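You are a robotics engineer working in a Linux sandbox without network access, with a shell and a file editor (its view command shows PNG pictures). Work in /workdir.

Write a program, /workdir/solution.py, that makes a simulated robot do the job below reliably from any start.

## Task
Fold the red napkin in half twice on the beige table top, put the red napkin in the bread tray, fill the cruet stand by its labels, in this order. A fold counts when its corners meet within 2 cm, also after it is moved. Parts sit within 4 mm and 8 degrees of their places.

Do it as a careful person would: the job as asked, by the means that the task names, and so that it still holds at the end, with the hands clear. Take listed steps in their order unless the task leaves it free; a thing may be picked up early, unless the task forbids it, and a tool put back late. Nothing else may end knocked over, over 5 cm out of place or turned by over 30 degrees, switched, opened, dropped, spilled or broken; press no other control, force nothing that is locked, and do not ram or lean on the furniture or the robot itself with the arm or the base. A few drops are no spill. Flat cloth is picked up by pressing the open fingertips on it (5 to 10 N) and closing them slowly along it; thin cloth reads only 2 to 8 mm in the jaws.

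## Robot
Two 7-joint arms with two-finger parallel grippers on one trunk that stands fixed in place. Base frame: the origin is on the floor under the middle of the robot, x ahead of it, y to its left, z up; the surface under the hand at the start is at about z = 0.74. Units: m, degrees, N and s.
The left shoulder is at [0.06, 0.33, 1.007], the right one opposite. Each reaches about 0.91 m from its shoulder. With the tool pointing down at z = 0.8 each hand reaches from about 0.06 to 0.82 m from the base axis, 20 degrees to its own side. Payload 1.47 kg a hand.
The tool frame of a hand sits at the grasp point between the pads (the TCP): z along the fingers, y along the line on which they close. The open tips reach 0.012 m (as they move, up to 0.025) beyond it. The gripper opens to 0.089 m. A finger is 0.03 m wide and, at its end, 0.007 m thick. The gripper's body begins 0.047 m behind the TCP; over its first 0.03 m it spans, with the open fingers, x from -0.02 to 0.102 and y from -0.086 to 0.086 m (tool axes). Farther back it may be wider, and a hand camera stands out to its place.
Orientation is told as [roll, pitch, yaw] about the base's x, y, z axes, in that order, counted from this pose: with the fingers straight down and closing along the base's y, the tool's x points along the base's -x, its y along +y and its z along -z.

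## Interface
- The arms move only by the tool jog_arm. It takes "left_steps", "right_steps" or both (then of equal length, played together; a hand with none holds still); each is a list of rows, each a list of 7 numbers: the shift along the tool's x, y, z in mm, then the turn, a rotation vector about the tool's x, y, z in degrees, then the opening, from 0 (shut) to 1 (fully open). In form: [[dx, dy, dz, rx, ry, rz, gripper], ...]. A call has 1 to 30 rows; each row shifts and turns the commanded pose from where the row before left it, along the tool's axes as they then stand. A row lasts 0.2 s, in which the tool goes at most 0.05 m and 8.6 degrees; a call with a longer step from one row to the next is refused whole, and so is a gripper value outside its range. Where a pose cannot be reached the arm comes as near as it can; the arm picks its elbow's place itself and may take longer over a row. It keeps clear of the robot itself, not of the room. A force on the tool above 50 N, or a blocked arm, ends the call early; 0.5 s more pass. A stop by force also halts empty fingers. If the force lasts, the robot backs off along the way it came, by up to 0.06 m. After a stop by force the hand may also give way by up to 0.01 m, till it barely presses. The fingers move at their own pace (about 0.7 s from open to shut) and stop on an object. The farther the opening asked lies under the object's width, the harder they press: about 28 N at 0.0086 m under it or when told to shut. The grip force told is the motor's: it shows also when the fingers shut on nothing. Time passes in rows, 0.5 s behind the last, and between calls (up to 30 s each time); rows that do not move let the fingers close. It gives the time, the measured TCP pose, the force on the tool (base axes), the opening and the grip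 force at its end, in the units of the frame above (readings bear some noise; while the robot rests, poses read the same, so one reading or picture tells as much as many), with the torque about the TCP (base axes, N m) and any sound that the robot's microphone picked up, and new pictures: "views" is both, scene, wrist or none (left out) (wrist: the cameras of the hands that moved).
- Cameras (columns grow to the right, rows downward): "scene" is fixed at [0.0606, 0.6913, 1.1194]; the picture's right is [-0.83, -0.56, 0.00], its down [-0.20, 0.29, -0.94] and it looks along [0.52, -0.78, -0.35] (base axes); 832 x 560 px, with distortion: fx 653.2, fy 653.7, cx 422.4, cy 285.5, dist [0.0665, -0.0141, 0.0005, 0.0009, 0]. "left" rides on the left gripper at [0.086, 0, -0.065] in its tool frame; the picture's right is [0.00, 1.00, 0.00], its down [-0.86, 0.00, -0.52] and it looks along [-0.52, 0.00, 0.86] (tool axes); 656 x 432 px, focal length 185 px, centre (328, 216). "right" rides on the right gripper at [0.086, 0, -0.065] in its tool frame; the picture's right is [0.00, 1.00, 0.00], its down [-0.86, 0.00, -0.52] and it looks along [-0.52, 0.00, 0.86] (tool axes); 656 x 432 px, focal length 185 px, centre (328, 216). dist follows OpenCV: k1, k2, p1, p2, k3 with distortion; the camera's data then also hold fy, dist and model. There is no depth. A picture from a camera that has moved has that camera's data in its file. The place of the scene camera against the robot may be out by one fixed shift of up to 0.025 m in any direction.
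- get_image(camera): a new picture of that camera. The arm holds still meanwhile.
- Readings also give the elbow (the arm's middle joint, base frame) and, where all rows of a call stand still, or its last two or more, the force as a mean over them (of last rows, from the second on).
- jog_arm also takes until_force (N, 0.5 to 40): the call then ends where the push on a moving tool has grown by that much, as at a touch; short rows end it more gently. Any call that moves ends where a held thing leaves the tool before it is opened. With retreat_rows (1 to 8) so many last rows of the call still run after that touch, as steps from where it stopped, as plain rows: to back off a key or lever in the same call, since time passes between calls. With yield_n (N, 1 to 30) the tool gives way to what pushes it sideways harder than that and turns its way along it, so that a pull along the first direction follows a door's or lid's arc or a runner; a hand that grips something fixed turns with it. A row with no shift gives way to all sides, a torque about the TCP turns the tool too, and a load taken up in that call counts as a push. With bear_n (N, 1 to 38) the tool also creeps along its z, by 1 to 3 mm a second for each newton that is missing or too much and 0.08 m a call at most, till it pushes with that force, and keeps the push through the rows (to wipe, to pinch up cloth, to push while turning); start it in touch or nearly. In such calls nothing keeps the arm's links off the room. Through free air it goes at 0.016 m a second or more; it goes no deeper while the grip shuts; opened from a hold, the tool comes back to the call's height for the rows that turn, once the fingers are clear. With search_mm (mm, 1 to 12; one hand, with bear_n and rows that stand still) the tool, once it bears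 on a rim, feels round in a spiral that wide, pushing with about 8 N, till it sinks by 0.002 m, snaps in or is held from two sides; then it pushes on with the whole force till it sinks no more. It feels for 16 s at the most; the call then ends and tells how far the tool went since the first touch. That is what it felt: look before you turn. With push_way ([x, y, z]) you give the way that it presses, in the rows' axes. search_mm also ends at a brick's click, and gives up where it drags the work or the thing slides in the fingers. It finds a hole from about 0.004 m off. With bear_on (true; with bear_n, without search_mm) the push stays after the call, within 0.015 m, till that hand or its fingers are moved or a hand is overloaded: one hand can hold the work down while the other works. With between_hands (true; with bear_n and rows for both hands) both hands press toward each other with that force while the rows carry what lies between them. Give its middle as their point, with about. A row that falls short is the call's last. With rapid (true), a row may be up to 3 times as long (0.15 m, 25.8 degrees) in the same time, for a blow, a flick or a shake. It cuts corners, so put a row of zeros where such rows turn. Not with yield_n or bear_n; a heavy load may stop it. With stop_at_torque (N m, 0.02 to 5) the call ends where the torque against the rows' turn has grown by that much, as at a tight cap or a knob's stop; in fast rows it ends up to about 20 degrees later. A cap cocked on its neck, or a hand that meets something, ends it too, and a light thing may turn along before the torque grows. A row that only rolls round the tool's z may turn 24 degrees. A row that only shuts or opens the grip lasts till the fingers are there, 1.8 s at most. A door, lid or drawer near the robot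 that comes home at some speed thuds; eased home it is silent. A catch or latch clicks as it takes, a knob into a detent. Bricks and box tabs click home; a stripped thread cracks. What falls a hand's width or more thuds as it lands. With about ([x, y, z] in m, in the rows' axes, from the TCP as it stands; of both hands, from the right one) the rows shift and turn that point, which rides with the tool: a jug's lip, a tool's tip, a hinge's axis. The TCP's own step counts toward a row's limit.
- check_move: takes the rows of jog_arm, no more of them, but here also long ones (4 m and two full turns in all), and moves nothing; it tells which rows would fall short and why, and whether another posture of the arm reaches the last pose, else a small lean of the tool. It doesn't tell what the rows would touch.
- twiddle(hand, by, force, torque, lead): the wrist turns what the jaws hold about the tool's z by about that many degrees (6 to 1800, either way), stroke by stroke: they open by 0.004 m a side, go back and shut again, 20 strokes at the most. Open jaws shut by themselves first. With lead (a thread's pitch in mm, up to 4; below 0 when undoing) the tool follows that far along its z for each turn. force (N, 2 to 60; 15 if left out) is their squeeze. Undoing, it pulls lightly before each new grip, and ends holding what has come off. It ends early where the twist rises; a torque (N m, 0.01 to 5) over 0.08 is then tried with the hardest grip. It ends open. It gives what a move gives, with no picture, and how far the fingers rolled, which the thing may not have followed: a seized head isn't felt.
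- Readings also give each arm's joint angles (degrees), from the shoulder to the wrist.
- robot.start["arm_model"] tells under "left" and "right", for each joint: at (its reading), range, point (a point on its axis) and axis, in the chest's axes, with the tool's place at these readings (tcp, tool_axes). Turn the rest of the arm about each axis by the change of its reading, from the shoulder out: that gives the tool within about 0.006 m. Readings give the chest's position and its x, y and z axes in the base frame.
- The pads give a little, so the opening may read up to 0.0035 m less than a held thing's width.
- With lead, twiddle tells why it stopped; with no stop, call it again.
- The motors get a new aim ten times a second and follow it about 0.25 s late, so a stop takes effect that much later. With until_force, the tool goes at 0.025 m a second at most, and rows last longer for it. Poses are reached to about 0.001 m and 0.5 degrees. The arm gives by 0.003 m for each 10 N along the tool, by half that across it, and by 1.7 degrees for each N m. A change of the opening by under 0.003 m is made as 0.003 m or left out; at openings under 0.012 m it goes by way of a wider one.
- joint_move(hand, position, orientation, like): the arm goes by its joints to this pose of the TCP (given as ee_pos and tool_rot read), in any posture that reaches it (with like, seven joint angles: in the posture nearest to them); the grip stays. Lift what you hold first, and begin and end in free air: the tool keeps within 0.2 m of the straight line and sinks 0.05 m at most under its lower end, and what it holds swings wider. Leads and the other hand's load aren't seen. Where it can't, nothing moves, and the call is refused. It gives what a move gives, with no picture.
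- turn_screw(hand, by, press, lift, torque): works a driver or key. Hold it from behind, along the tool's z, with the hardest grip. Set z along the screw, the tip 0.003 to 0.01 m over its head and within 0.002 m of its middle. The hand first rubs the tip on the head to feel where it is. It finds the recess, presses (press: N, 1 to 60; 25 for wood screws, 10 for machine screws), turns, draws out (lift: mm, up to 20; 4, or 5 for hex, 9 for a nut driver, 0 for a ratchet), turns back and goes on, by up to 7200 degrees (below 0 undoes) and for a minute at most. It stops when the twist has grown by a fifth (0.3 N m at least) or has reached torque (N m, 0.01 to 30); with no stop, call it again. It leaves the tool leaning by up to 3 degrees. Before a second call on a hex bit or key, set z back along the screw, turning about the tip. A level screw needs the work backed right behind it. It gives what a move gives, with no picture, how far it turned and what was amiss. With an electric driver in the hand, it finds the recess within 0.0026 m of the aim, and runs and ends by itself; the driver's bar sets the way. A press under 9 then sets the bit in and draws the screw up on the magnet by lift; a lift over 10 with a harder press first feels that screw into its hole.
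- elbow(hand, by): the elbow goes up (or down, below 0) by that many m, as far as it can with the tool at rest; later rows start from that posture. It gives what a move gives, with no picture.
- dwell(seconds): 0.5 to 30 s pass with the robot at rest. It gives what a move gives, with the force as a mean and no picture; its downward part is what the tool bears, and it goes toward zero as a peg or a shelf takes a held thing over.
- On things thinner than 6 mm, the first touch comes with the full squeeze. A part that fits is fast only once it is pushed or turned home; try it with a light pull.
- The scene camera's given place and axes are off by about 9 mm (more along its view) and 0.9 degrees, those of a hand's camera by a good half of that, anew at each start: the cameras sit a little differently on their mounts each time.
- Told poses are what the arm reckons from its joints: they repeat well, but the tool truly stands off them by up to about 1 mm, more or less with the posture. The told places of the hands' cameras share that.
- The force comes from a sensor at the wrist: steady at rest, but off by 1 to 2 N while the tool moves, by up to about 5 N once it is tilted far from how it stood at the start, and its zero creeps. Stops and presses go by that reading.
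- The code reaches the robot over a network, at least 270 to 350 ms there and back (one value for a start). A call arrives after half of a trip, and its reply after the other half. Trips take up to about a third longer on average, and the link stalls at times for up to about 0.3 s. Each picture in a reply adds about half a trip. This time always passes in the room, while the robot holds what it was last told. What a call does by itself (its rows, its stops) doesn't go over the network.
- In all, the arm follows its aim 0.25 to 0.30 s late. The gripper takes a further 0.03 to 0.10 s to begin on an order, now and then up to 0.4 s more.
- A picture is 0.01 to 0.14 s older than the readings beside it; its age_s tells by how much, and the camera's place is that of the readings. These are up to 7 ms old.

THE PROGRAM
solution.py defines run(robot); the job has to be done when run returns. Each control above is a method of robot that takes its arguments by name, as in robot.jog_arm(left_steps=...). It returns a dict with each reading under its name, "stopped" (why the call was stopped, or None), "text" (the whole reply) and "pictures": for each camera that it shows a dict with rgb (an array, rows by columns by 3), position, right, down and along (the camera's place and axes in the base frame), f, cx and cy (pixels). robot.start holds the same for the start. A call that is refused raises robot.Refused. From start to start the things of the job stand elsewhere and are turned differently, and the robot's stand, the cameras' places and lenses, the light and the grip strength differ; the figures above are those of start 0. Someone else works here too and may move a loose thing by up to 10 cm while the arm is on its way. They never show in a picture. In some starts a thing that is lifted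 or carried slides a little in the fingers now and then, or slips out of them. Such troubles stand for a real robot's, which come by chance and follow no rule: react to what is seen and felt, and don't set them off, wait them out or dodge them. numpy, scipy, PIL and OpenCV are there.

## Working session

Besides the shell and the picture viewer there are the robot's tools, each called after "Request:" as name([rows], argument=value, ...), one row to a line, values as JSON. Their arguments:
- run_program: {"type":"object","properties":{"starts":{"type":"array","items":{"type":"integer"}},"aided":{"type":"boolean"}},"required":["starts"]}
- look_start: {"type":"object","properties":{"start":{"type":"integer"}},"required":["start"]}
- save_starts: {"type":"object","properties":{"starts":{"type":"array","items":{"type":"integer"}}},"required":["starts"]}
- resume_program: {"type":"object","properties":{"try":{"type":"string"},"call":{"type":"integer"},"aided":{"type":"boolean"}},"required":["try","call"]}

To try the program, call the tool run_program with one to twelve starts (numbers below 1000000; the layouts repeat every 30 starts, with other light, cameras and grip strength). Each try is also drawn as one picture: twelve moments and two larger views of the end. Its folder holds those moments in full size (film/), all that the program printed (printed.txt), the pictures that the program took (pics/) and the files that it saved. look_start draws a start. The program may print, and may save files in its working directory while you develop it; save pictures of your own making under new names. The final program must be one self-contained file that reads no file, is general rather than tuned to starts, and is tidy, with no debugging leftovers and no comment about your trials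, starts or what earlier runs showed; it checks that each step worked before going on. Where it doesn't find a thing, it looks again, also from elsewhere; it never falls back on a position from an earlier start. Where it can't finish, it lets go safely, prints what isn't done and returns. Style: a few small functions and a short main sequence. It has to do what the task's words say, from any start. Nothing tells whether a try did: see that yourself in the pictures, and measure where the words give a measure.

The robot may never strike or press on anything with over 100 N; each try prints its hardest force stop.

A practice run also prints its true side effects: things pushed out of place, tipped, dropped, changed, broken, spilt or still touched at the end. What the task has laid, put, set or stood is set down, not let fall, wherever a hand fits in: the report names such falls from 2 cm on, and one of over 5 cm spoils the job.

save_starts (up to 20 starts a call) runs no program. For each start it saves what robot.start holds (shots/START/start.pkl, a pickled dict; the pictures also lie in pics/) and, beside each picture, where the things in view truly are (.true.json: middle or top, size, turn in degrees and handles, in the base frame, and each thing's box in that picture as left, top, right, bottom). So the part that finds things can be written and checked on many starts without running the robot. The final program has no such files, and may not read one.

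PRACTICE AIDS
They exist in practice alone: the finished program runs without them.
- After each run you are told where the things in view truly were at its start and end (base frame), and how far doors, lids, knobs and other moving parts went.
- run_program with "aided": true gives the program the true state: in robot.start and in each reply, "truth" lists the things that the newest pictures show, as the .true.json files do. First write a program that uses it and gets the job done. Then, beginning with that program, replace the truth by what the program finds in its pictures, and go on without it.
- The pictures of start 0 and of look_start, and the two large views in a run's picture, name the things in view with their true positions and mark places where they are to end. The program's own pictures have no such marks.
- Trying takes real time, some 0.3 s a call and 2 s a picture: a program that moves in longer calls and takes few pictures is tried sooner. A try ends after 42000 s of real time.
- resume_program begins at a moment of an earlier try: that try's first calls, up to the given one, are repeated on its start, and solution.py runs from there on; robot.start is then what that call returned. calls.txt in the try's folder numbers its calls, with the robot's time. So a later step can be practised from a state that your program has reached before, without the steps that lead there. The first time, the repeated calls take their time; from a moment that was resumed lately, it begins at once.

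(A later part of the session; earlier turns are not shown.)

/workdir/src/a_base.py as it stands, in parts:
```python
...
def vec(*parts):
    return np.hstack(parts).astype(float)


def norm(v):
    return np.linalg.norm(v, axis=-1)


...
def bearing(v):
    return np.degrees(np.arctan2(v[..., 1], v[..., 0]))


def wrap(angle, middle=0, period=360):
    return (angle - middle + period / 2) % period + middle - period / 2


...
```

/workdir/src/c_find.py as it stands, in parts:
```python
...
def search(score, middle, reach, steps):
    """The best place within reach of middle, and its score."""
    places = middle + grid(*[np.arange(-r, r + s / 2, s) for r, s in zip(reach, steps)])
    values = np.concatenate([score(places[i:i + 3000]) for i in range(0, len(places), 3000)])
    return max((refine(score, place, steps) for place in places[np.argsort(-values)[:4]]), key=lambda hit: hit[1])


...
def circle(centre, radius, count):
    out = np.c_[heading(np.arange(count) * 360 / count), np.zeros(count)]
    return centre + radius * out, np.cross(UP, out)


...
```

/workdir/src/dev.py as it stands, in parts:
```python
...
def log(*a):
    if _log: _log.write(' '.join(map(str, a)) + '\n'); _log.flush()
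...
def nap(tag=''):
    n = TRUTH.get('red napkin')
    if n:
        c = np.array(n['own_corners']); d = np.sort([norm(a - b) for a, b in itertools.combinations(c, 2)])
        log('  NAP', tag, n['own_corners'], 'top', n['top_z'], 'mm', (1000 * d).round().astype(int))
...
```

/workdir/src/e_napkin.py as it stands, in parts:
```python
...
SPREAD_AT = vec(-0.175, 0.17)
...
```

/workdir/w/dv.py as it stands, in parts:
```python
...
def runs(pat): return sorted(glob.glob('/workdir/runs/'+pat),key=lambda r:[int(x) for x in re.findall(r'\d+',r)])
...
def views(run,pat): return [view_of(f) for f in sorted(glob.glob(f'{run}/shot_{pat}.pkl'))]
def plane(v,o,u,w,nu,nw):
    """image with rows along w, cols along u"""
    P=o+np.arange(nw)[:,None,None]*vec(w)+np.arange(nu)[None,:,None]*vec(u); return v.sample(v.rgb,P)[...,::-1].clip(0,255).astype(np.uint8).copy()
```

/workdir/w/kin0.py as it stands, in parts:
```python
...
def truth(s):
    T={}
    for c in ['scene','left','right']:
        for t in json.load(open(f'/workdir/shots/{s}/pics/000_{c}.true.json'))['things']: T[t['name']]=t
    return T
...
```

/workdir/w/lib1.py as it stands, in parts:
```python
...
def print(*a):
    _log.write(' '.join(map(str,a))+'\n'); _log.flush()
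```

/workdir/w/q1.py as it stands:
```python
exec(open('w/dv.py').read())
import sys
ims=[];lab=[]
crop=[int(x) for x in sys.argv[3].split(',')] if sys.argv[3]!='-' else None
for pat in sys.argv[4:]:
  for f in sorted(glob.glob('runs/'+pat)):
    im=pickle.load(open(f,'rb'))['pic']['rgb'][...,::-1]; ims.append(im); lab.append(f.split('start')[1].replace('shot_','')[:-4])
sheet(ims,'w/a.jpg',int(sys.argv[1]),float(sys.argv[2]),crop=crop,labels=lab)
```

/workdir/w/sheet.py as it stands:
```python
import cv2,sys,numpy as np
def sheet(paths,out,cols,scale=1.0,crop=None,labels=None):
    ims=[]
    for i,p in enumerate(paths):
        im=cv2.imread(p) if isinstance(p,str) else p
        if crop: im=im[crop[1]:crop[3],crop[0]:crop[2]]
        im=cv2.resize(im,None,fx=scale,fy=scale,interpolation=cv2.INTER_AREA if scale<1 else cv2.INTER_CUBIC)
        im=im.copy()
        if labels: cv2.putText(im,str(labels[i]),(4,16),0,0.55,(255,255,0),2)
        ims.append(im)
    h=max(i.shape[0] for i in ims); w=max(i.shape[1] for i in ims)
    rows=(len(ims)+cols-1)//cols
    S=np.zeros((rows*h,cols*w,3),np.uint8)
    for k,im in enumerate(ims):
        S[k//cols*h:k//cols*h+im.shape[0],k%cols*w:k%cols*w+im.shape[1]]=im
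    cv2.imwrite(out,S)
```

```bash
cd /workdir; cat src/c_find.py src/d_cruets.py src/e_napkin.py; cat w/x1.py; cat w/dv.py
```

```text
# ---------------------------------------------------------------- finding rigid things

SHORT, TALL = 0.062, 0.095
CRUETS = {"salt": SHORT, "pepper": SHORT, "oil": TALL, "vinegar": TALL, "herbs": SHORT}
UP = vec(0, 0, 1)
RING_PITCH, RING_FLOOR, RING_TOP = 0.05, 0.005, 0.025


def edge_score(views, outline):
    """How well outlines follow edges in the views, from 0 to 1; outline(view) gives their points and tangents."""
    total, seen, most = 0, 0, 0
    for view in views:
        points, tangents = outline(view)
        u, v = np.moveaxis(unit(view.project(points + 0.002 * tangents) - view.project(points)), -1, 0)
        uu, uv, vv = np.moveaxis(view.sample(view.slopes, points), -1, 0)
        along = uu * u * u + 2 * uv * u * v + vv * v * v
        rise = np.maximum(np.sqrt(np.abs(uu + vv - along)) - np.sqrt(np.abs(along)), 0)
        weight = view.sees(points)
        total, seen, most = total + (weight * rise / (rise + 0.08)).sum(-1), seen + weight.sum(-1), points.shape[-2]
    return total / np.maximum(seen, 0.8 * most * min(len(views), 2))


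def refine(score, guess, steps):
    """Climb from a guess to the nearest top of score; returns the place and its score."""
    offsets = grid(*[(0, -1, 1, -2, 2)] * len(guess)) * steps
    for scale in (0.5, 0.25, 0.1):
        values = score(guess + scale * offsets)
        guess = guess + scale * offsets[values.argmax()]
    return guess, values.max()


def search(score, middle, reach, steps):
    """The best place within reach of middle, and its score."""
    places = middle + grid(*[np.arange(-r, r + s / 2, s) for r, s in zip(reach, steps)])
    values = np.concatenate([score(places[i:i + 3000]) for i in range(0, len(places), 3000)])
    return max((refine(score, place, steps) for place in places[np.argsort(-values)[:4]]), key=lambda hit: hit[1])


def placed(places, points, directions=False):
    """Points (or directions) of a thing's own frame, for the thing standing at each (x, y, turn)."""
    turned_points = points @ turned(np.outer(places[:, 2], UP)).mT
    return turned_points if directions else turned_points + np.c_[places[:, :2], np.full(len(places), TABLE_Z)][:, None]


def segments(ends, count):
    """Points and tangents along straight lines."""
    ends = np.array(ends, float)
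    points = np.linspace(ends[:, 0], ends[:, 1], count, axis=1)
    return points.reshape(-1, 3), unit(ends[:, 1] - ends[:, 0]).repeat(count, 0)


def circle(centre, radius, count):
    out = np.c_[heading(np.arange(count) * 360 / count), np.zeros(count)]
    return centre + radius * out, np.cross(UP, out)


def find_shape(views, parts, middle, reach, steps):
    """Where a thing with these outline parts stands, as (x, y, turn), and how well it fits there."""
    points, tangents = (np.concatenate(column) for column in zip(*parts))

    def score(places):
        outline = placed(places, points), placed(places, tangents, directions=True)
        return edge_score(views, lambda view: outline)

    return search(score, middle, reach, vec(steps))


def find_table(views):
    """The table's middle, from its near and left edges."""
    edges = segments([[(-0.378, -0.1, 0), (-0.378, 0.34, 0)], [(-0.36, 0.359, 0), (0.1, 0.359, 0)]], 25)
    return find_shape(views, [edges], vec(0.63, 0.02, 0), (0.14, 0.14, 0), (0.003, 0.003, 1))


def find_tray(views, middle, reach):
    sides = [[turned(turn * UP) @ (0.115, y, 0.035) for y in (-0.09, 0.09)] for turn in range(0, 360, 90)]
    return find_shape(views, [segments(sides, 8)], middle, reach, (0.005, 0.005, 3))


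def slots(stand, x=0.0, z=RING_FLOOR):
    """The five places along the stand, from left to right."""
    return placed(stand[None], np.array([(x, RING_PITCH * (2 - i), z) for i in range(5)]))[0]


def find_stand(views, middle, reach):
    """The stand's middle ring and its turn, from the rims of the rings and the frames of the labels."""
    parts = []
    for y in RING_PITCH * np.arange(-2, 3):
        parts.append(circle(vec(0, y, RING_TOP), 0.0185, 8))
        parts.append(segments([[(x, y - 0.014, 0.004), (x, y + 0.014, 0.004)] for x in (-0.023, -0.036)], 2))
        parts.append(segments([[(-0.026, y + s, 0.004), (-0.033, y + s, 0.004)] for s in (-0.0213, 0.0213)], 2))
    return find_shape(views, parts, middle, reach, (0.003, 0.003, 1.5))


def cruet_outline(height, feet, up):
    """The outline of cruets with these feet and axes, as edge_score wants it."""
    if height == SHORT:
        sides, cap, collar = [(0.012, 0.0157), (0.024, 0.016), (0.035, 0.0155), (0.045, 0.0143)], 0.0135, 0.05
    else:
        sides, cap, collar = [(0.02, 0.0158), (0.04, 0.0158), (0.058, 0.0158), (0.087, 0.0085)], 0.0085, 0.08
    marks = [(z, r, turn, 1) for z, r in sides for turn in (-90, 90)]
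    marks += [(height - 0.002, cap, turn, 0) for turn in range(0, 360, 36)]
    marks += [(collar, cap, turn, 0) for turn in (-45, 0, 45)]
    z, radius, turn, lengthwise = np.array(marks).T[..., None]
    up = np.broadcast_to(up, feet.shape)[:, None]

    def outline(view):
        across = unit(np.cross(up, view.position - feet[:, None] - height * up))
        out = np.cos(np.radians(turn)) * np.cross(across, up) + np.sin(np.radians(turn)) * across
        return feet[:, None] + z * up + radius * out, np.where(lengthwise, up, np.cross(up, out))

    return outline


def upright_score(views, height, z=TABLE_Z):
    return lambda places: edge_score(views, cruet_outline(height, np.c_[places, np.full(len(places), z)], UP))


# ---------------------------------------------------------------- cruets

GRIP_HEIGHT, CARRY_Z, WIDE, LOOSE = 0.047, 0.93, 0.054, 0.040
PLATE = 0.004


class Scene:
    """Where things were last seen; the stand and the tray as (x, y, turn)."""

    def __init__(self, table, stand, tray, cruets):
        self.table, self.stand, self.tray, self.cruets = table, stand, tray, cruets
        self.rings = {}

    def obstacles(self, *but):
        things = {name: box(vec(at, TABLE_Z), (0.004, 0.004, CRUETS[name] - 0.01), rounding=0.013)
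                  for name, at in self.cruets.items()}
        things["rings"] = box(vec(self.stand[:2], TABLE_Z), (0.022, 0.122, RING_TOP), (0, 0, self.stand[2]))
        things["plate"] = box(slots(self.stand, -0.009, 0)[2], (0.034, 0.128, 0.004), (0, 0, self.stand[2]))
        things["tray"] = box(vec(self.tray[:2], TABLE_Z), (0.1, 0.1, 0.018), (0, 0, self.tray[2]), 0.018)
        return furniture(self.table) + [thing for name, thing in things.items() if name not in but]


def hold_pose(foot, spin, tilt):
    """Hand poses that hold an upright cruet with its foot at this point."""
    pose = np.c_[np.tile(foot, (len(spin), 1)), spin, np.asarray(tilt)[..., None] * heading(spin)]
    pose[:, :3] += (0, 0, GRIP_HEIGHT) - 0.008 * tool_axes(pose)[..., 2]
    return pose


def best_hold(arm, foot, tilt, opening, boxes, start=None):
    """The roomiest way to hold a cruet there: its merit, the pose, and the posture over it."""
    offset, swing = grid(np.arange(-135, 136, 15), [0] if arm.sign > 0 else [0, -20, -40]).T
    poses = hold_pose(foot, bearing(foot[:2] - arm.shoulder[:2]) + offset, tilt)
    raised = poses.copy()
    raised[:, 2] = CARRY_Z
    (low, low_ok), (high, high_ok) = arm.inverse(poses, swing), arm.inverse(raised, swing)
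    way = np.linspace(low, high, 4)
    if start is not None:
        way = np.concatenate([way, np.linspace(start + 0 * high, high, 12)[2:]])
    room = arm.clearance(way.reshape(-1, 7), opening, boxes).reshape(len(way), -1).min(0)
    merit = np.minimum(room, 0.015) - 1e-4 * abs(tilt) - 2e-5 * np.abs(offset) - 3e-5 * np.abs(swing)
    best = np.where(low_ok & high_ok, merit, -1).argmax()
    return merit[best] if low_ok[best] and high_ok[best] else -1, poses[best], high[best]


def best_hand(rig, scene, name, source, target, in_stand):
    """Merit, hand and tilt of the best way to carry a cruet from source to target."""
    options = []
    for hand, tilt in itertools.product(HANDS, (0, 15, 28, 40)):
        arm = rig.arms[hand]
        if max(norm(source[:2] - arm.shoulder[:2]), norm(target[:2] - arm.shoulder[:2])) < 0.74 + 0.004 * tilt:
            pick = best_hold(arm, source, tilt, WIDE, scene.obstacles(name))[0]
            place = best_hold(arm, target, tilt, LOOSE, scene.obstacles(name, *(("rings", "plate") if in_stand else ())))[0]
            options.append((min(pick, place) + 0.1 * max(pick, place), hand, tilt))
    return max(options, default=(-1, None, 0))


# ---------------------------------------------------------------- seeing the napkin

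SIDE = 0.32
SPREAD_AT = vec(-0.175, 0.17)


def left_of(v):
    return np.stack([-v[..., 1], v[..., 0]], -1)


def redness(view):
    return cv2.GaussianBlur(view.tones @ np.float32([1, -2, 1]), (0, 0), 0.7)


class Napkin:
    """The napkin's outline where all views agree on it, anticlockwise with a point every 2 mm."""

    def __init__(self, views, middle, z=TABLE_Z + 0.002):
        cells = grid(*[np.arange(-0.3, 0.3, 0.001)] * 2) + middle
        points = np.c_[cells, np.full(len(cells), z)]
        seen = np.array([view.sees(points) for view in views])
        red = np.array([view.sample(redness(view), points) for view in views]) > 0.25
        mask = ((red | ~seen).all(0) & seen.any(0)).reshape(600, 600).astype(np.uint8)
        mask = cv2.morphologyEx(mask, cv2.MORPH_OPEN, np.ones((3, 3)))
        contours = cv2.findContours(mask, cv2.RETR_EXTERNAL, cv2.CHAIN_APPROX_NONE)[0]
        contour = max(contours, key=cv2.contourArea, default=np.zeros((1, 1, 2), np.int32))
        self.area = cv2.contourArea(contour) * 1e-6 / SIDE ** 2
        if self.area < 0.08:
            raise Failed("the napkin is not in sight")
        line = gaussian_filter1d(cells[0] + 0.001 * contour[:, 0, ::-1], 1.5, axis=0, mode="wrap")
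        run = np.r_[0, np.cumsum(norm(np.diff(line, axis=0)))]
        self.outline = np.stack([np.interp(np.arange(0, run[-1], 0.002), run, part) for part in line.T], 1)

    def at(self, index):
        return self.outline[index % len(self.outline)]

    def angles(self, span):
        """The inner angle at every point of the outline, measured over span points each way."""
        ahead, back = (np.roll(self.outline, shift, 0) - self.outline for shift in (-span, span))
        return (bearing(back) - bearing(ahead)) % 360

    def tips(self):
        angles = self.angles(12)
        return np.flatnonzero((angles == minimum_filter1d(angles, 31, mode="wrap")) & (angles < 135))

    def straight_run(self, tip, way):
        """For how many points the outline runs nearly straight on from a tip."""
        points = self.at(tip + way * np.arange(166)) - self.at(tip)
        bulge = np.tril(np.abs(left_of(unit(points)) @ points.T)).max(1)
        return int(np.argmax(np.r_[bulge > 0.004 + 0.03 * norm(points), True])) - 1

    def corner(self, way, among=True):
        """The outermost corner in a direction, where the two edges that lead to it cross."""
        index = np.where(among, self.outline @ way, -np.inf).argmax()
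        lines = [(self.at(index + side * np.arange(4, 11)).mean(0), self.at(index + side * np.arange(11, 18)).mean(0))
                 for side in (-1, 1)]
        normals = np.array([left_of(unit(b - a)) for a, b in lines])
        crossing = np.linalg.lstsq(normals, [n @ a for n, (a, b) in zip(normals, lines)])[0]
        return crossing if norm(crossing - self.at(index)) < 0.008 else self.at(index)

    def corners(self):
        """The four outermost corners, anticlockwise from the near right one."""
        turn = wrap(cv2.minAreaRect(np.float32(1000 * self.outline))[2], 0, 90)
        return np.array([self.corner(way) for way in heading(turn + vec(-135, -45, 45, 135))])

    def crossings(self, point, way):
        """Where a line through the napkin crosses its outline."""
        off, along = np.abs((self.outline - point) @ left_of(way)), (self.outline - self.outline.mean(0)) @ way
        ends = self.outline[[np.where(side * along > 0, off, 1).argmin() for side in (-1, 1)]]
        return point + np.outer((ends - point) @ way, way)

    def missing(self):
        """How much of each corner is missing, going by the middles of its two edges."""
        corners, normals, levels = self.corners(), [], []
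        for a, b in zip(corners, np.roll(corners, -1, 0)):
            ends = self.outline[norm(self.outline - (a + np.outer([0.25, 0.75], b - a))[:, None]).argmin(1)]
            normals.append(left_of(unit(ends[1] - ends[0])))
            levels.append(normals[-1] @ ends[0])
        crossings = [np.linalg.lstsq([normals[i - 1], normals[i]], [levels[i - 1], levels[i]])[0] for i in range(4)]
        return norm(np.array(crossings)[:, None] - self.outline).min(1)

    def shortfalls(self):
        """How much each corner lacks: what is missing there, and what its edges are too short if it is the blunter end."""
        corners = self.corners()
        reach = norm(corners - self.outline.mean(0))
        lack = np.maximum(0.312 - norm(np.roll(corners, -1, 0) - corners), 0)
        return self.missing() + np.maximum(lack * (reach < np.roll(reach, -1)), np.roll(lack, 1) * (reach < np.roll(reach, 1)))


def look_at_napkin(rig, middle):
    rig.move({"left": dict(to=vec(middle + (0, 0.1), 1.03, 90, 0, 0), opening=OPEN),
              "right": dict(to=vec(middle - (0, 0.1), 1.03, -90, 0, 0), opening=OPEN)})
    return Napkin([rig.look(hand) for hand in HANDS], middle)
NM=dict(salt='salt cellar',pepper='pepper pot',oil='oil cruet',vinegar='vinegar cruet',herbs='herb shaker')
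def tpos(n): return vec(TRUTH[NM[n]]['centre'][:2])
def tinfo(n): t=TRUTH[NM[n]]; return t['centre'],t['tilt'],t['foot_top_z']
SURVEY={'left':[(-.12,.13,1.02,90,0,15),(.0,-.03,1.0,90,0,15),(-.08,.18,1.02,0,15,0)],'right':[(-.12,-.15,1.02,-90,0,-15),(.0,-.04,1.0,-90,0,-15),(-.08,-.18,1.02,0,15,0)]}
def carry(rig,sc,n,tg,in_stand):
    spy=rig.robot
    src=vec(tpos(n),TABLE_Z); m,h,tilt=best_hand(rig,sc,n,src,tg,in_stand); arm=rig.arms[h]
    rig.rest([x for x in HANDS if x!=h][0])
    for k in range(3):
        src=vec(tpos(n),TABLE_Z); sc.cruets[n]=src[:2]
        m1,pose,q=best_hold(arm,src,tilt,WIDE,sc.obstacles(n),rig.joints(h)); log(n,h,tilt,'merit',round(m,3),round(m1,3),'q',q.round())
        if rig.swing_to(h,q): return False
        say(rig,h,'over'); spy.tag=n+'-over'; rig.look(h)
        if norm(tpos(n)-src[:2])<.003: break
        log('MOVED',src,tpos(n))
    rig.move({h:dict(to=vec(pose[:2],TABLE_Z+CRUETS[n]+.045,pose[3:]),opening=WIDE)}); spy.tag=n+'-low'; rig.look(h)
    if norm(tpos(n)-src[:2])>.003: log('MOVED LATE',src,tpos(n)); rig.move({h:dict(z=CARRY_Z)}); return False
    if rig.move({h:dict(to=pose)},until_force=4): say(rig,h,'touch'); rig.move({h:dict(z=CARRY_Z)}); return False
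    rig.move({h:dict(opening=0)}); say(rig,h,'grip'); spy.tag=n+'-grip'; rig.look(h); log(tinfo(n))
    st=rig.move({h:dict(z=CARRY_Z)},step=.025); spy.tag=n+'-held'; rig.look(h); say(rig,h,'held'); log(tinfo(n))
    if st or rig.width(h)<.02: log('LOST'); rig.move({h:dict(opening=OPEN)}); return False
    m2,pose,q=best_hold(arm,tg,tilt,LOOSE,sc.obstacles(n,'stand'),rig.joints(h)); log('place merit',round(m2,3),'q',q.round())
    st=rig.swing_to(h,q); spy.tag=n+'-above'; rig.look(h); log(tinfo(n))
    if st or rig.width(h)<.02: log('LOST'); rig.move({h:dict(opening=OPEN)}); return False
    st=rig.move({h:dict(to=pose+(0,0,.04,0,0,0))},step=.025); spy.tag=n+'-hover'; rig.look(h); say(rig,h,'hover'); log(tinfo(n),tg)
    pose[:2]+=rig.pose(h)[:2]-tpos(n)-(pose[:2]-tg[:2])+(heading(START*77+len(n)*50)*[0,.002,.003,.004][START%4] if in_stand else 0)
    rig.move({h:dict(to=pose+(0,0,.033,0,0,0))})
    rig.move({h:dict(to=pose-(0,0,.008,0,0,0))},until_force=3,step=.003); say(rig,h,'down'); log('dz',round(rig.pose(h)[2]-pose[2],4))
    if rig.pose(h)[2]-pose[2]>.01:
        rig.move({h:dict(rows=3)},bear_n=6,search_mm=6,push_way=(rig.tool(h).T@(0,0,-1)).tolist()); say(rig,h,'search'); log(rig.reading['text'][:300]); log('dz',round(rig.pose(h)[2]-pose[2],4))
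    rig.move({h:dict(opening=LOOSE)}); rig.move({h:[dict(z=CARRY_Z),dict(opening=OPEN)]},step=.025); spy.tag=n+'-done'; rig.look(h); log('END',n,tinfo(n),'err',(tpos(n)-tg[:2]).round(4))
    sc.cruets[n]=tpos(n); return True
def run(robot):
    rig=devrig(robot); spy=rig.robot
    try:
        rig.travel('left',vec(.40,.22,1.1,-90,0,0)); say(rig,'left'); spy.tag='first'; rig.look('left')
        T=vec(TRUTH['beige table top']['top'][:2]); F=furniture(T)
        rig.rest('right'); say(rig,'right','rest'); spy.tag='survey'
        for h in HANDS:
            for p in SURVEY[h]: rig.travel(h,vec(p)+vec(T,0,0,0,0),F); rig.look(h); say(rig,h,'survey')
            rig.rest(h)
        tr=TRUTH['bread tray']; st=vec(TRUTH['cruet stand']['centre'][:2])
        sc=Scene(T,vec(st,0),vec(tr['centre'][:2],tr['yaw']),{n:tpos(n) for n in NM})
        for i,n in enumerate(CRUETS):
            for k in range(2):
                st=vec(TRUTH['cruet stand']['centre'][:2]); tg=vec(st+(.009,.1-.05*i),TABLE_Z+PLATE)
                if TRUTH[NM[n]]['tilt']>10: break
                if best_hand(rig,sc,n,vec(tpos(n),TABLE_Z),tg,True)[0]<-.02: log('NO PLAN',n); break
                if carry(rig,sc,n,tg,True): break
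        for h in HANDS: rig.rest(h)
    except Exception: log(traceback.format_exc())
import sys,glob,pickle,re,time;sys.path.insert(0,'/workdir/w')
import os
SRC=[f for f in sorted(glob.glob('/workdir/src/[a-h]_*.py'))]
exec(''.join(open(f).read() for f in SRC))
from sheet import sheet
np.set_printoptions(precision=3,suppress=True,linewidth=200)
NM=dict(salt='salt cellar',pepper='pepper pot',oil='oil cruet',vinegar='vinegar cruet',herbs='herb shaker')
C0=np.array([.086,0,-.065]); _a=np.radians(31.1); A0=np.array([[0,1,0],[-np.cos(_a),0,-np.sin(_a)],[-np.sin(_a),0,np.cos(_a)]]).T
def load(f): return pickle.load(open(f,'rb'))
def runs(pat): return sorted(glob.glob('/workdir/runs/'+pat),key=lambda r:[int(x) for x in re.findall(r'\d+',r)])
def frame(pic):
    v=View(pic); tool=v.axes@A0.T; return v.position-tool@C0,tool
def shift_of(run,h):
    f=f'{run}/shift_{h}.npy'
    if not os.path.exists(f):
        pics=[d['pic'] for d in map(load,sorted(glob.glob(f'{run}/shot_*_{h}_*.pkl'))) if d['last'][h+'_grip_width']>.088][:6]
        np.save(f,calibrate(pics,*frame(pics[-1])))
    return np.load(f)
def view_of(f):
    d=load(f); h=f.split('/')[-1].split('_')[2]; tcp,tool=frame(d['pic']); w=d['last'][h+'_grip_width']
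    v=View(d['pic'],d['shift'] if d.get('shift') is not None and np.any(d['shift']) else shift_of(os.path.dirname(f),h)).hide_fingers(tcp,tool,w); v.truth=d['truth']; v.last=d['last']; v.hand=h; v.tcp=tcp; v.tool=tool; v.name=f.split('start')[-1].replace('/shot','')[:-4]; return v
def views(run,pat): return [view_of(f) for f in sorted(glob.glob(f'{run}/shot_{pat}.pkl'))]
def plane(v,o,u,w,nu,nw):
    """image with rows along w, cols along u"""
    P=o+np.arange(nw)[:,None,None]*vec(w)+np.arange(nu)[None,:,None]*vec(u); return v.sample(v.rgb,P)[...,::-1].clip(0,255).astype(np.uint8).copy()
```

```bash
cd /workdir; cat > w/q2.py <<'E'
exec(open('w/dv.py').read())
# rectified views with true corners: COLS SCALE run:tag ...
ims=[];lab=[]
for a in sys.argv[3:]:
    r,t=a.split(':'); run=glob.glob('runs/'+r)[0]
    for tt in t.split(','):
        vs=views(run,'*_*t_'+tt)[-2:]
        if not vs: continue
        n=vs[-1].truth['red napkin']; c=np.array(n['own_corners']); T=vec(vs[0].truth['beige table top']['top'][:2]); mid=T+SPREAD_AT
        o=vec(mid+(.22,.22),.742); im=[plane(v,o,(0,-.001,0),(-.001,0,0),440,440) for v in vs]
        im=np.concatenate([im[0][:,:220],im[-1][:,220:]],1).copy()
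        im=np.clip(im*1.3,0,255).astype(np.uint8)
        for i,p in enumerate(c): 
            q=(int((o[1]-p[1])*1000),int((o[0]-p[0])*1000)); cv2.circle(im,q,4,(0,255,0),1); cv2.putText(im,'%d'%round((p[2]-.74)*1000),q,0,.5,(255,0,0),1)
        ims.append(im); lab.append(r[-3:]+tt)
sheet(ims,'w/a.jpg',int(sys.argv[1]),float(sys.argv[2]),labels=lab)
E
python3 w/q2.py 5 0.9 028_start379:look2,look3,look4,look5,look6 028_start439:look4,look5,look6,look7,look8 028_start469:look2,look3,look4,look5,look6 028_start458:look1,look2,look3,look4,look5
```

```text
(no output)
```

View /workdir/w/a.jpg

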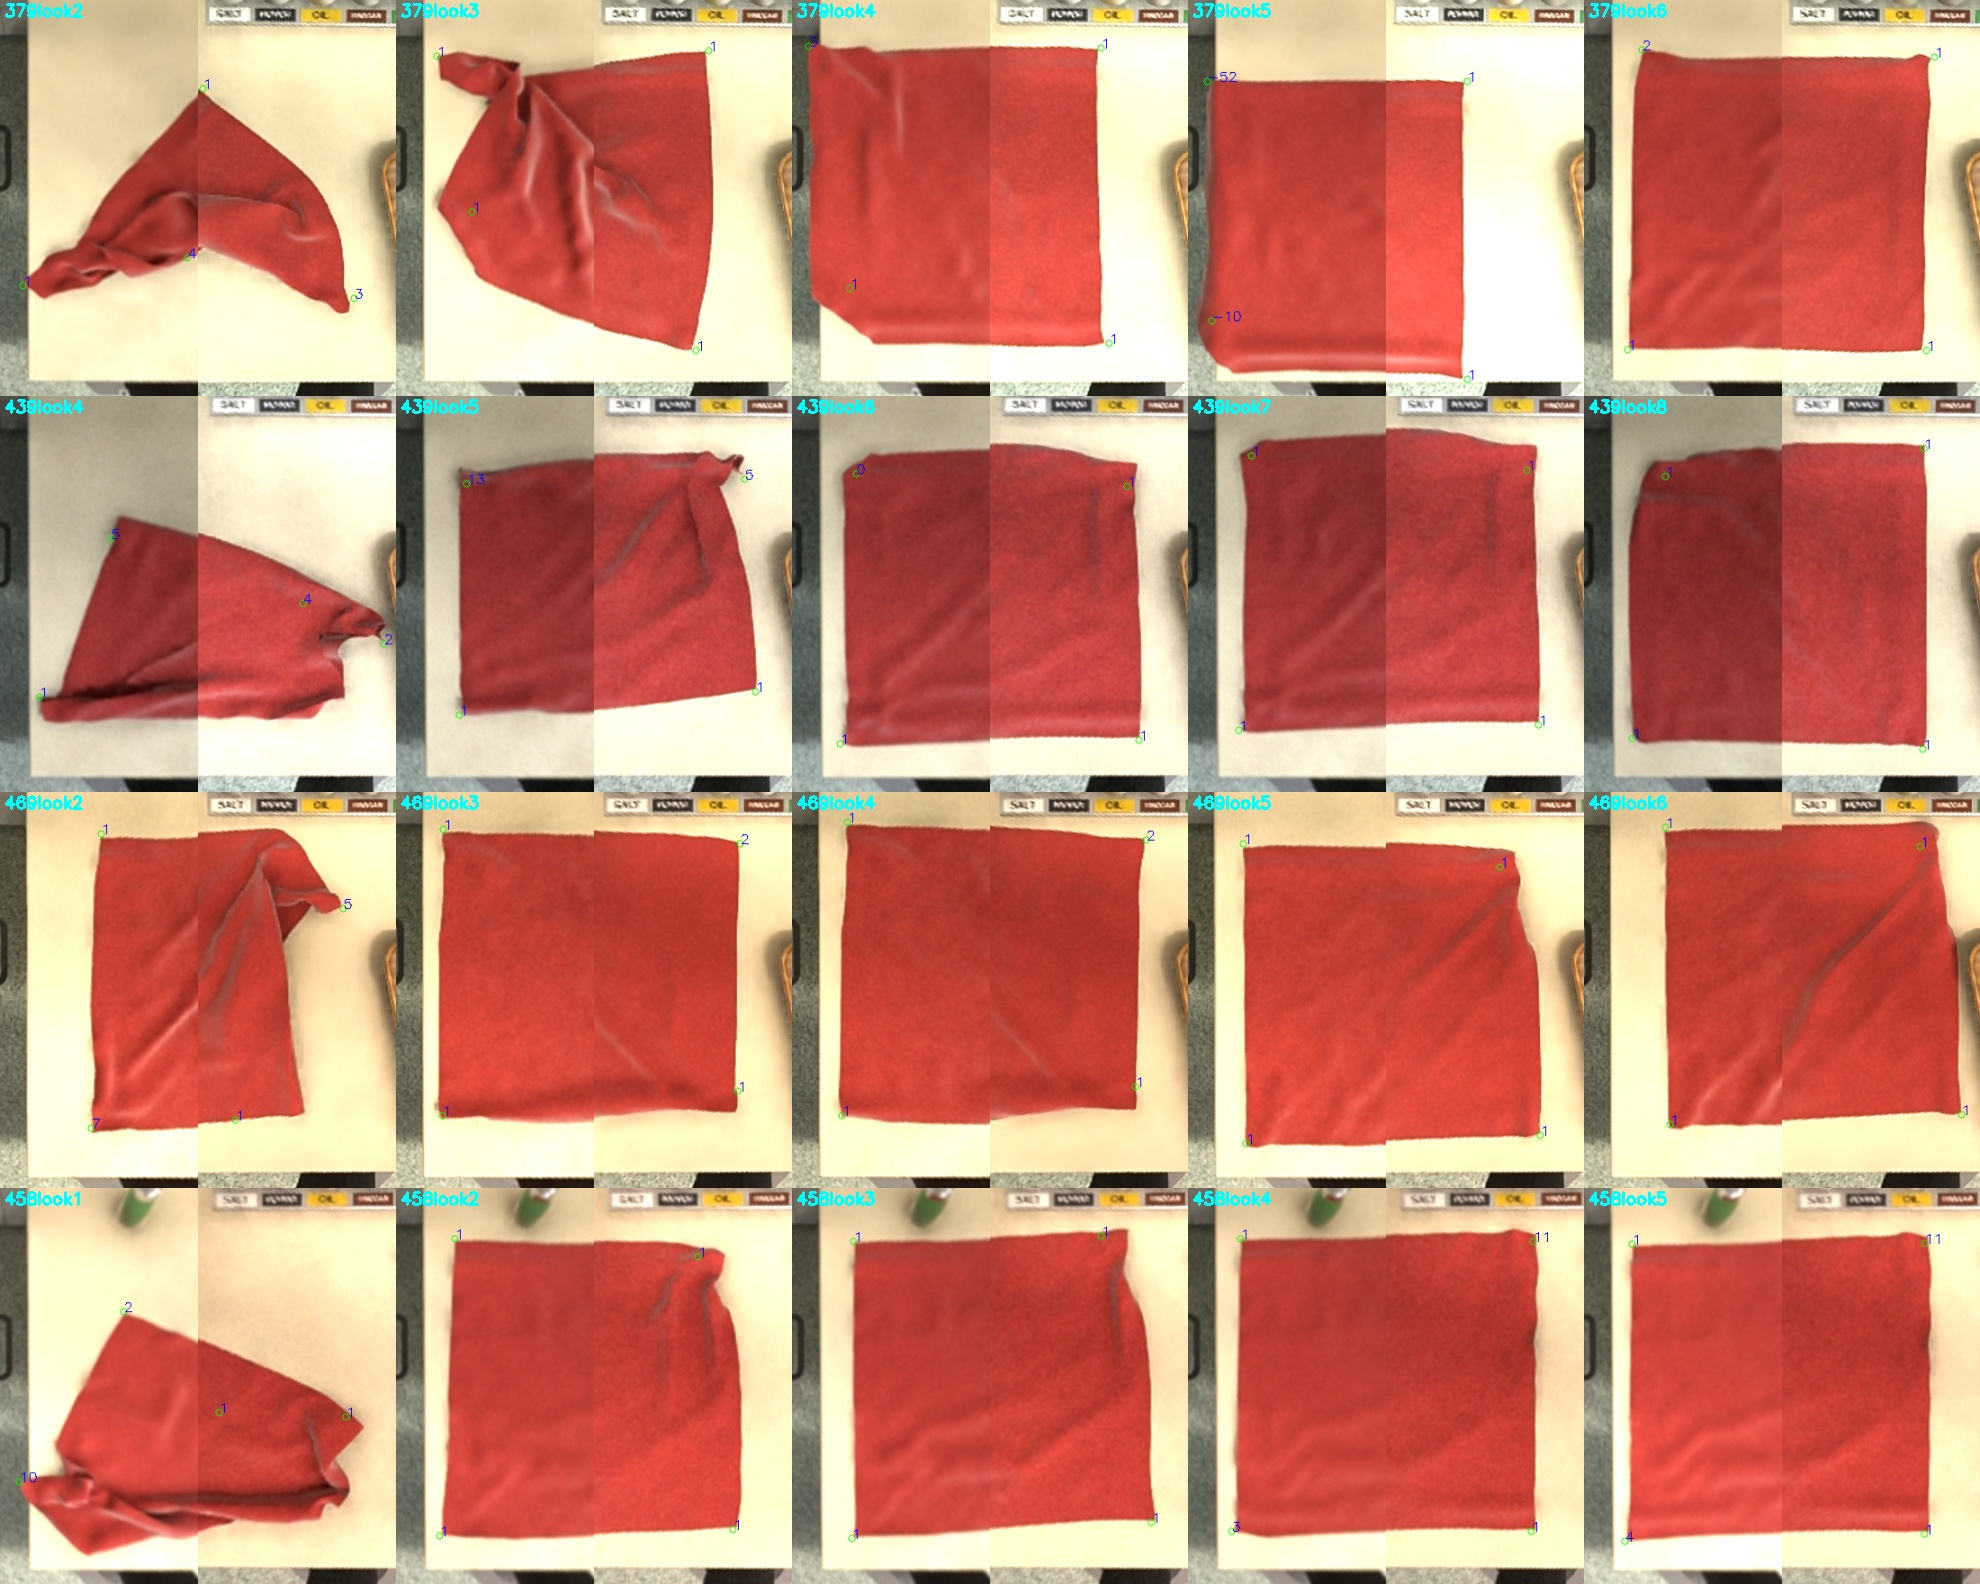

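```bash
cd /workdir; cat > w/r5.py <<'E'
exec(open('w/dv.py').read())
import ast
for pat in ('024*','025*','026*','027*','028*'):
  for run in runs(pat):
    L=open(run+'/log.txt').read().split('\n'); out=[]; kind=None; laid=[]; area=0; 
    for i,l in enumerate(L):
        if l.startswith('pair'):
            p=l.split(); kind='H' if p[1]=='True' else 'S' if p[1]=='S' else 'T'; laid=[]
            if kind=='H':
                a,b=[np.array(x.split(),float) for x in re.findall(r'\[([^\]]*)\]',l)]; turn=wrap(bearing(a[:2]-b[:2]),90)-90
        if ' laid ' in l and 'NAP' not in l: laid.append(np.array(re.findall(r'\[([^\]]*)\]',l)[0].split(),float))
        if l.startswith('ROUND') and l.split()[1].isdigit():
            m=re.search(r'(\[\[.*\]\])',L[i+1]); na=float(l.split()[5])
            if kind=='H' and len(laid)>=2 and m:
                c=np.array(ast.literal_eval(m.group(1)))[:,:2]; mid=(laid[0][:2]+laid[1][:2])/2
                s=np.sign(mid[0]-c[:,0].mean()); held=mid+(s*.038,0); span=laid[0][1]-laid[1][1]
                o=np.argsort(-s*c[:,0]); H=c[o[:2]]; F=c[o[2:]]; H=H[np.argsort(-H[:,1])]; F=F[np.argsort(-F[:,1])]
                idl=np.array([held+(-s*.325,.163),held+(-s*.325,-.163)]); idh=np.array([held+(0,.163),held+(0,-.163)])
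                out.append(f"{'COMB' if s>0 else 'plain'}({area:.2f},t{turn:.0f},s{span*100:.0f}) held{(1000*norm(H-idh)).round().astype(int)} free{(1000*norm(F-idl)).round().astype(int)}")
            area=na; kind=None
    print(run.split('/')[-1][:3],run[-3:],' | '.join(out))
E
python3 w/r5.py; python3 w/q1.py 4 0.75 - '028_start409/shot_*_half.pkl' '028_start469/shot_*_half.pkl' '028_start458/shot_*_half.pkl' '028_start375/shot_*_half.pkl'; for s in 409 469 458; do grep -A1 targets runs/028_start$s/log.txt | cut -c1-200; grep -A1 'ROUND F1' runs/028_start$s/log.txt | cut -c1-200; done
```

```text
024 t79 
025 rt8 COMB(0.37,t-22,s20) held[42 46] free[16  9]
025 t38 COMB(0.40,t-18,s24) held[27 25] free[23 23]
025 t45 COMB(0.43,t-21,s29) held[ 5 30] free[24 74] | plain(0.93,t4,s28) held[21 81] free[23 45] | COMB(0.91,t-6,s30) held[6 4] free[14 67] | plain(0.99,t-92,s30) held[6 4] free[ 9 68]
025 t79 COMB(0.46,t-24,s23) held[46 86] free[25 23] | plain(0.89,t2,s29) held[ 7 10] free[14 14]
025 t98 COMB(0.46,t-28,s22) held[42 55] free[1 4] | plain(0.90,t-2,s29) held[5 7] free[15 17]
025 135 COMB(0.37,t-47,s20) held[45 36] free[53 65] | plain(0.92,t-90,s29) held[ 6 10] free[13 71] | plain(0.97,t-88,s30) held[10  7] free[11 15]
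026 128 COMB(0.40,t-16,s22) held[31 83] free[15 17] | plain(0.95,t2,s29) held[ 6 12] free[14 21]
026 139 COMB(0.61,t-2,s27) held[96 51] free[100  48] | plain(0.73,t-12,s30) held[ 5 20] free[13 33] | COMB(0.99,t-6,s30) held[11 28] free[15 22] | plain(0.98,t4,s30) held[6 2] free[13 10]
026 158 COMB(0.51,t-29,s29) held[1 2] free[18 20]
026 165 COMB(0.44,t-18,s28) held[ 4 16] free[ 7 20] | plain(0.96,t4,s30) held[21 19] free[27 31]
026 169 COMB(0.34,t50,s24) held[25 27] free[165  27] | COMB(0.69,t-90,s30) held[ 7 47] free[13 18] | plain(0.97,t0,s29) held[34  7] free[13 22]
026 195 COMB(0.43,t-17,s28) held[3 6] free[21 22]
027 248 COMB(0.39,t-25,s19) held[44 47] free[14 24] | plain(0.89,t4,s29) held[3 4] free[10 11]
027 255 plain(0.73,t-80,s23) held[39 83] free[64 17] | COMB(0.87,t-99,s26) held[36 65] free[39 62] | plain(0.87,t6,s30) held[5 2] free[5 6]
027 259 COMB(0.32,t-45,s19) held[55 56] free[ 64 106] | plain(0.61,t-90,s30) held[2 4] free[13 11]
027 278 COMB(0.37,t-29,s22) held[36 62] free[ 3 76] | plain(0.81,t2,s26) held[20 41] free[31 34] | COMB(0.97,t-98,s29) held[ 4 29] free[35 46] | plain(0.95,t4,s29) held[5 6] free[10 28]
027 285 COMB(0.42,t-14,s29) held[2 4] free[18 17]
027 289 COMB(0.54,t60,s23) held[37 30] free[225  50] | COMB(0.66,t-94,s30) held[13  5] free[65  7] | COMB(0.96,t2,s30) held[47  3] free[40 11] | COMB(0.92,t6,s30) held[43  3] free[68 38]
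027 308 COMB(0.43,t-20,s24) held[21  5] free[21 19]
027 315 plain(0.74,t0,s30) held[26  1] free[16 22]
027 319 COMB(0.65,t0,s26) held[28 55] free[44 66] | plain(0.80,t7,s28) held[ 5 18] free[35 38]
027 338 COMB(0.48,t-31,s17) held[ 87 140] free[52 25] | plain(0.70,t-7,s26) held[25 46] free[ 22 140] | plain(0.81,t-88,s29) held[4 4] free[7 5]
027 345 COMB(0.50,t-14,s30) held[7 2] free[20 23]
027 349 COMB(0.34,t51,s15) held[130  70] free[153  55] | COMB(0.65,t-86,s30) held[7 3] free[14 10]
028 368 COMB(0.62,t-21,s28) held[4 4] free[ 7 15]
028 375 COMB(0.45,t-18,s28) held[3 4] free[11 11]
028 379 COMB(0.38,t51,s22) held[14 37] free[149  51] | plain(0.75,t-18,s22) held[62 32] free[40 41] | COMB(0.88,t-90,s30) held[9 9] free[9 6]
028 398 COMB(0.47,t-21,s28) held[3 8] free[25 24]
028 405 COMB(0.49,t-13,s28) held[4 3] free[10 11]
028 409 COMB(0.63,t4,s17) held[81 43] free[67 14] | plain(0.73,t-11,s28) held[18 32] free[15 50] | COMB(0.87,t-86,s29) held[29 27] free[49 37] | plain(0.90,t0,s29) held[10  6] free[11  8]
028 428 COMB(0.42,t-29,s22) held[34 97] free[35 59] | plain(0.89,t10,s30) held[1 7] free[13 14]
028 435 COMB(0.44,t-17,s29) held[1 5] free[ 9 13]
028 439 COMB(0.54,t-22,s27) held[45 35] free[32 57] | plain(0.82,t4,s30) held[8 2] free[34 48] | COMB(1.00,t-88,s28) held[45  7] free[ 6 11]
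028 458 COMB(0.59,t-26,s27) held[ 8 51] free[ 9 10] | plain(0.97,t4,s30) held[9 2] free[1 3]
028 465 COMB(0.46,t-28,s18) held[ 49 102] free[21 19] | plain(0.92,t-4,s30) held[1 6] free[15 15]
028 469 COMB(0.33,t-36,s19) held[57 72] free[ 46 122] | plain(0.69,t-92,s30) held[25 51] free[18  3] | COMB(0.99,t-90,s27) held[ 4 45] free[10  8]
targets [[0.636, 0.074], [0.349, -0.062]] span 0.318 0.314
  NAP half [[0.639, 0.084, 0.749], [0.349, -0.059, 0.745], [0.278, 0.059, 0.816], [0.58, 0.204, 0.813]] top 0.841 mm [148 155 323 335 357 368]
ROUND F1 call 120 area 0.5 [0.322 0.16  0.343 0.155] [[0.352, -0.07], [0.651, 0.048], [0.605, 0.202], [0.288, 0.071]]
  NAP  [[0.652, 0.046, 0.749], [0.355, -0.066, 0.741], [0.354, -0.073, 0.744], [0.64, 0.074, 0.748]] top 0.762 mm [  8  30 318 318 321 322]
targets [[0.508, 0.323], [0.215, 0.182]] span 0.325 0.322
  NAP half [[0.249, 0.175, 0.768], [0.277, 0.057, 0.816], [0.576, 0.197, 0.815], [0.509, 0.322, 0.741]] top 0.84 mm [130 160 300 330 331 360]
ROUND F1 call 100 area 0.495 [0.339 0.155 0.328 0.133] [[0.269, 0.045], [0.575, 0.19], [0.505, 0.328], [0.219, 0.168]]
  NAP  [[0.251, 0.175, 0.75], [0.237, 0.143, 0.741], [0.504, 0.332, 0.734], [0.508, 0.322, 0.736]] top 0.765 mm [ 11  36 296 298 325 327]
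targets [[0.7, 0.076], [0.402, -0.057]] span 0.326 0.316
  NAP half [[0.698, 0.086, 0.747], [0.631, 0.196, 0.818], [0.326, 0.066, 0.837], [0.402, -0.06, 0.741]] top 0.84 mm [147 176 330 332 352 383]
ROUND F1 call 91 area 0.491 [0.337 0.151 0.339 0.144] [[0.401, -0.052], [0.716, 0.069], [0.659, 0.209], [0.346, 0.08]]
  NAP  [[0.699, 0.077, 0.746], [0.705, 0.063, 0.752], [0.398, -0.044, 0.743], [0.403, -0.054, 0.741]] top 0.754 mm [ 11  16 324 324 324 325]
```

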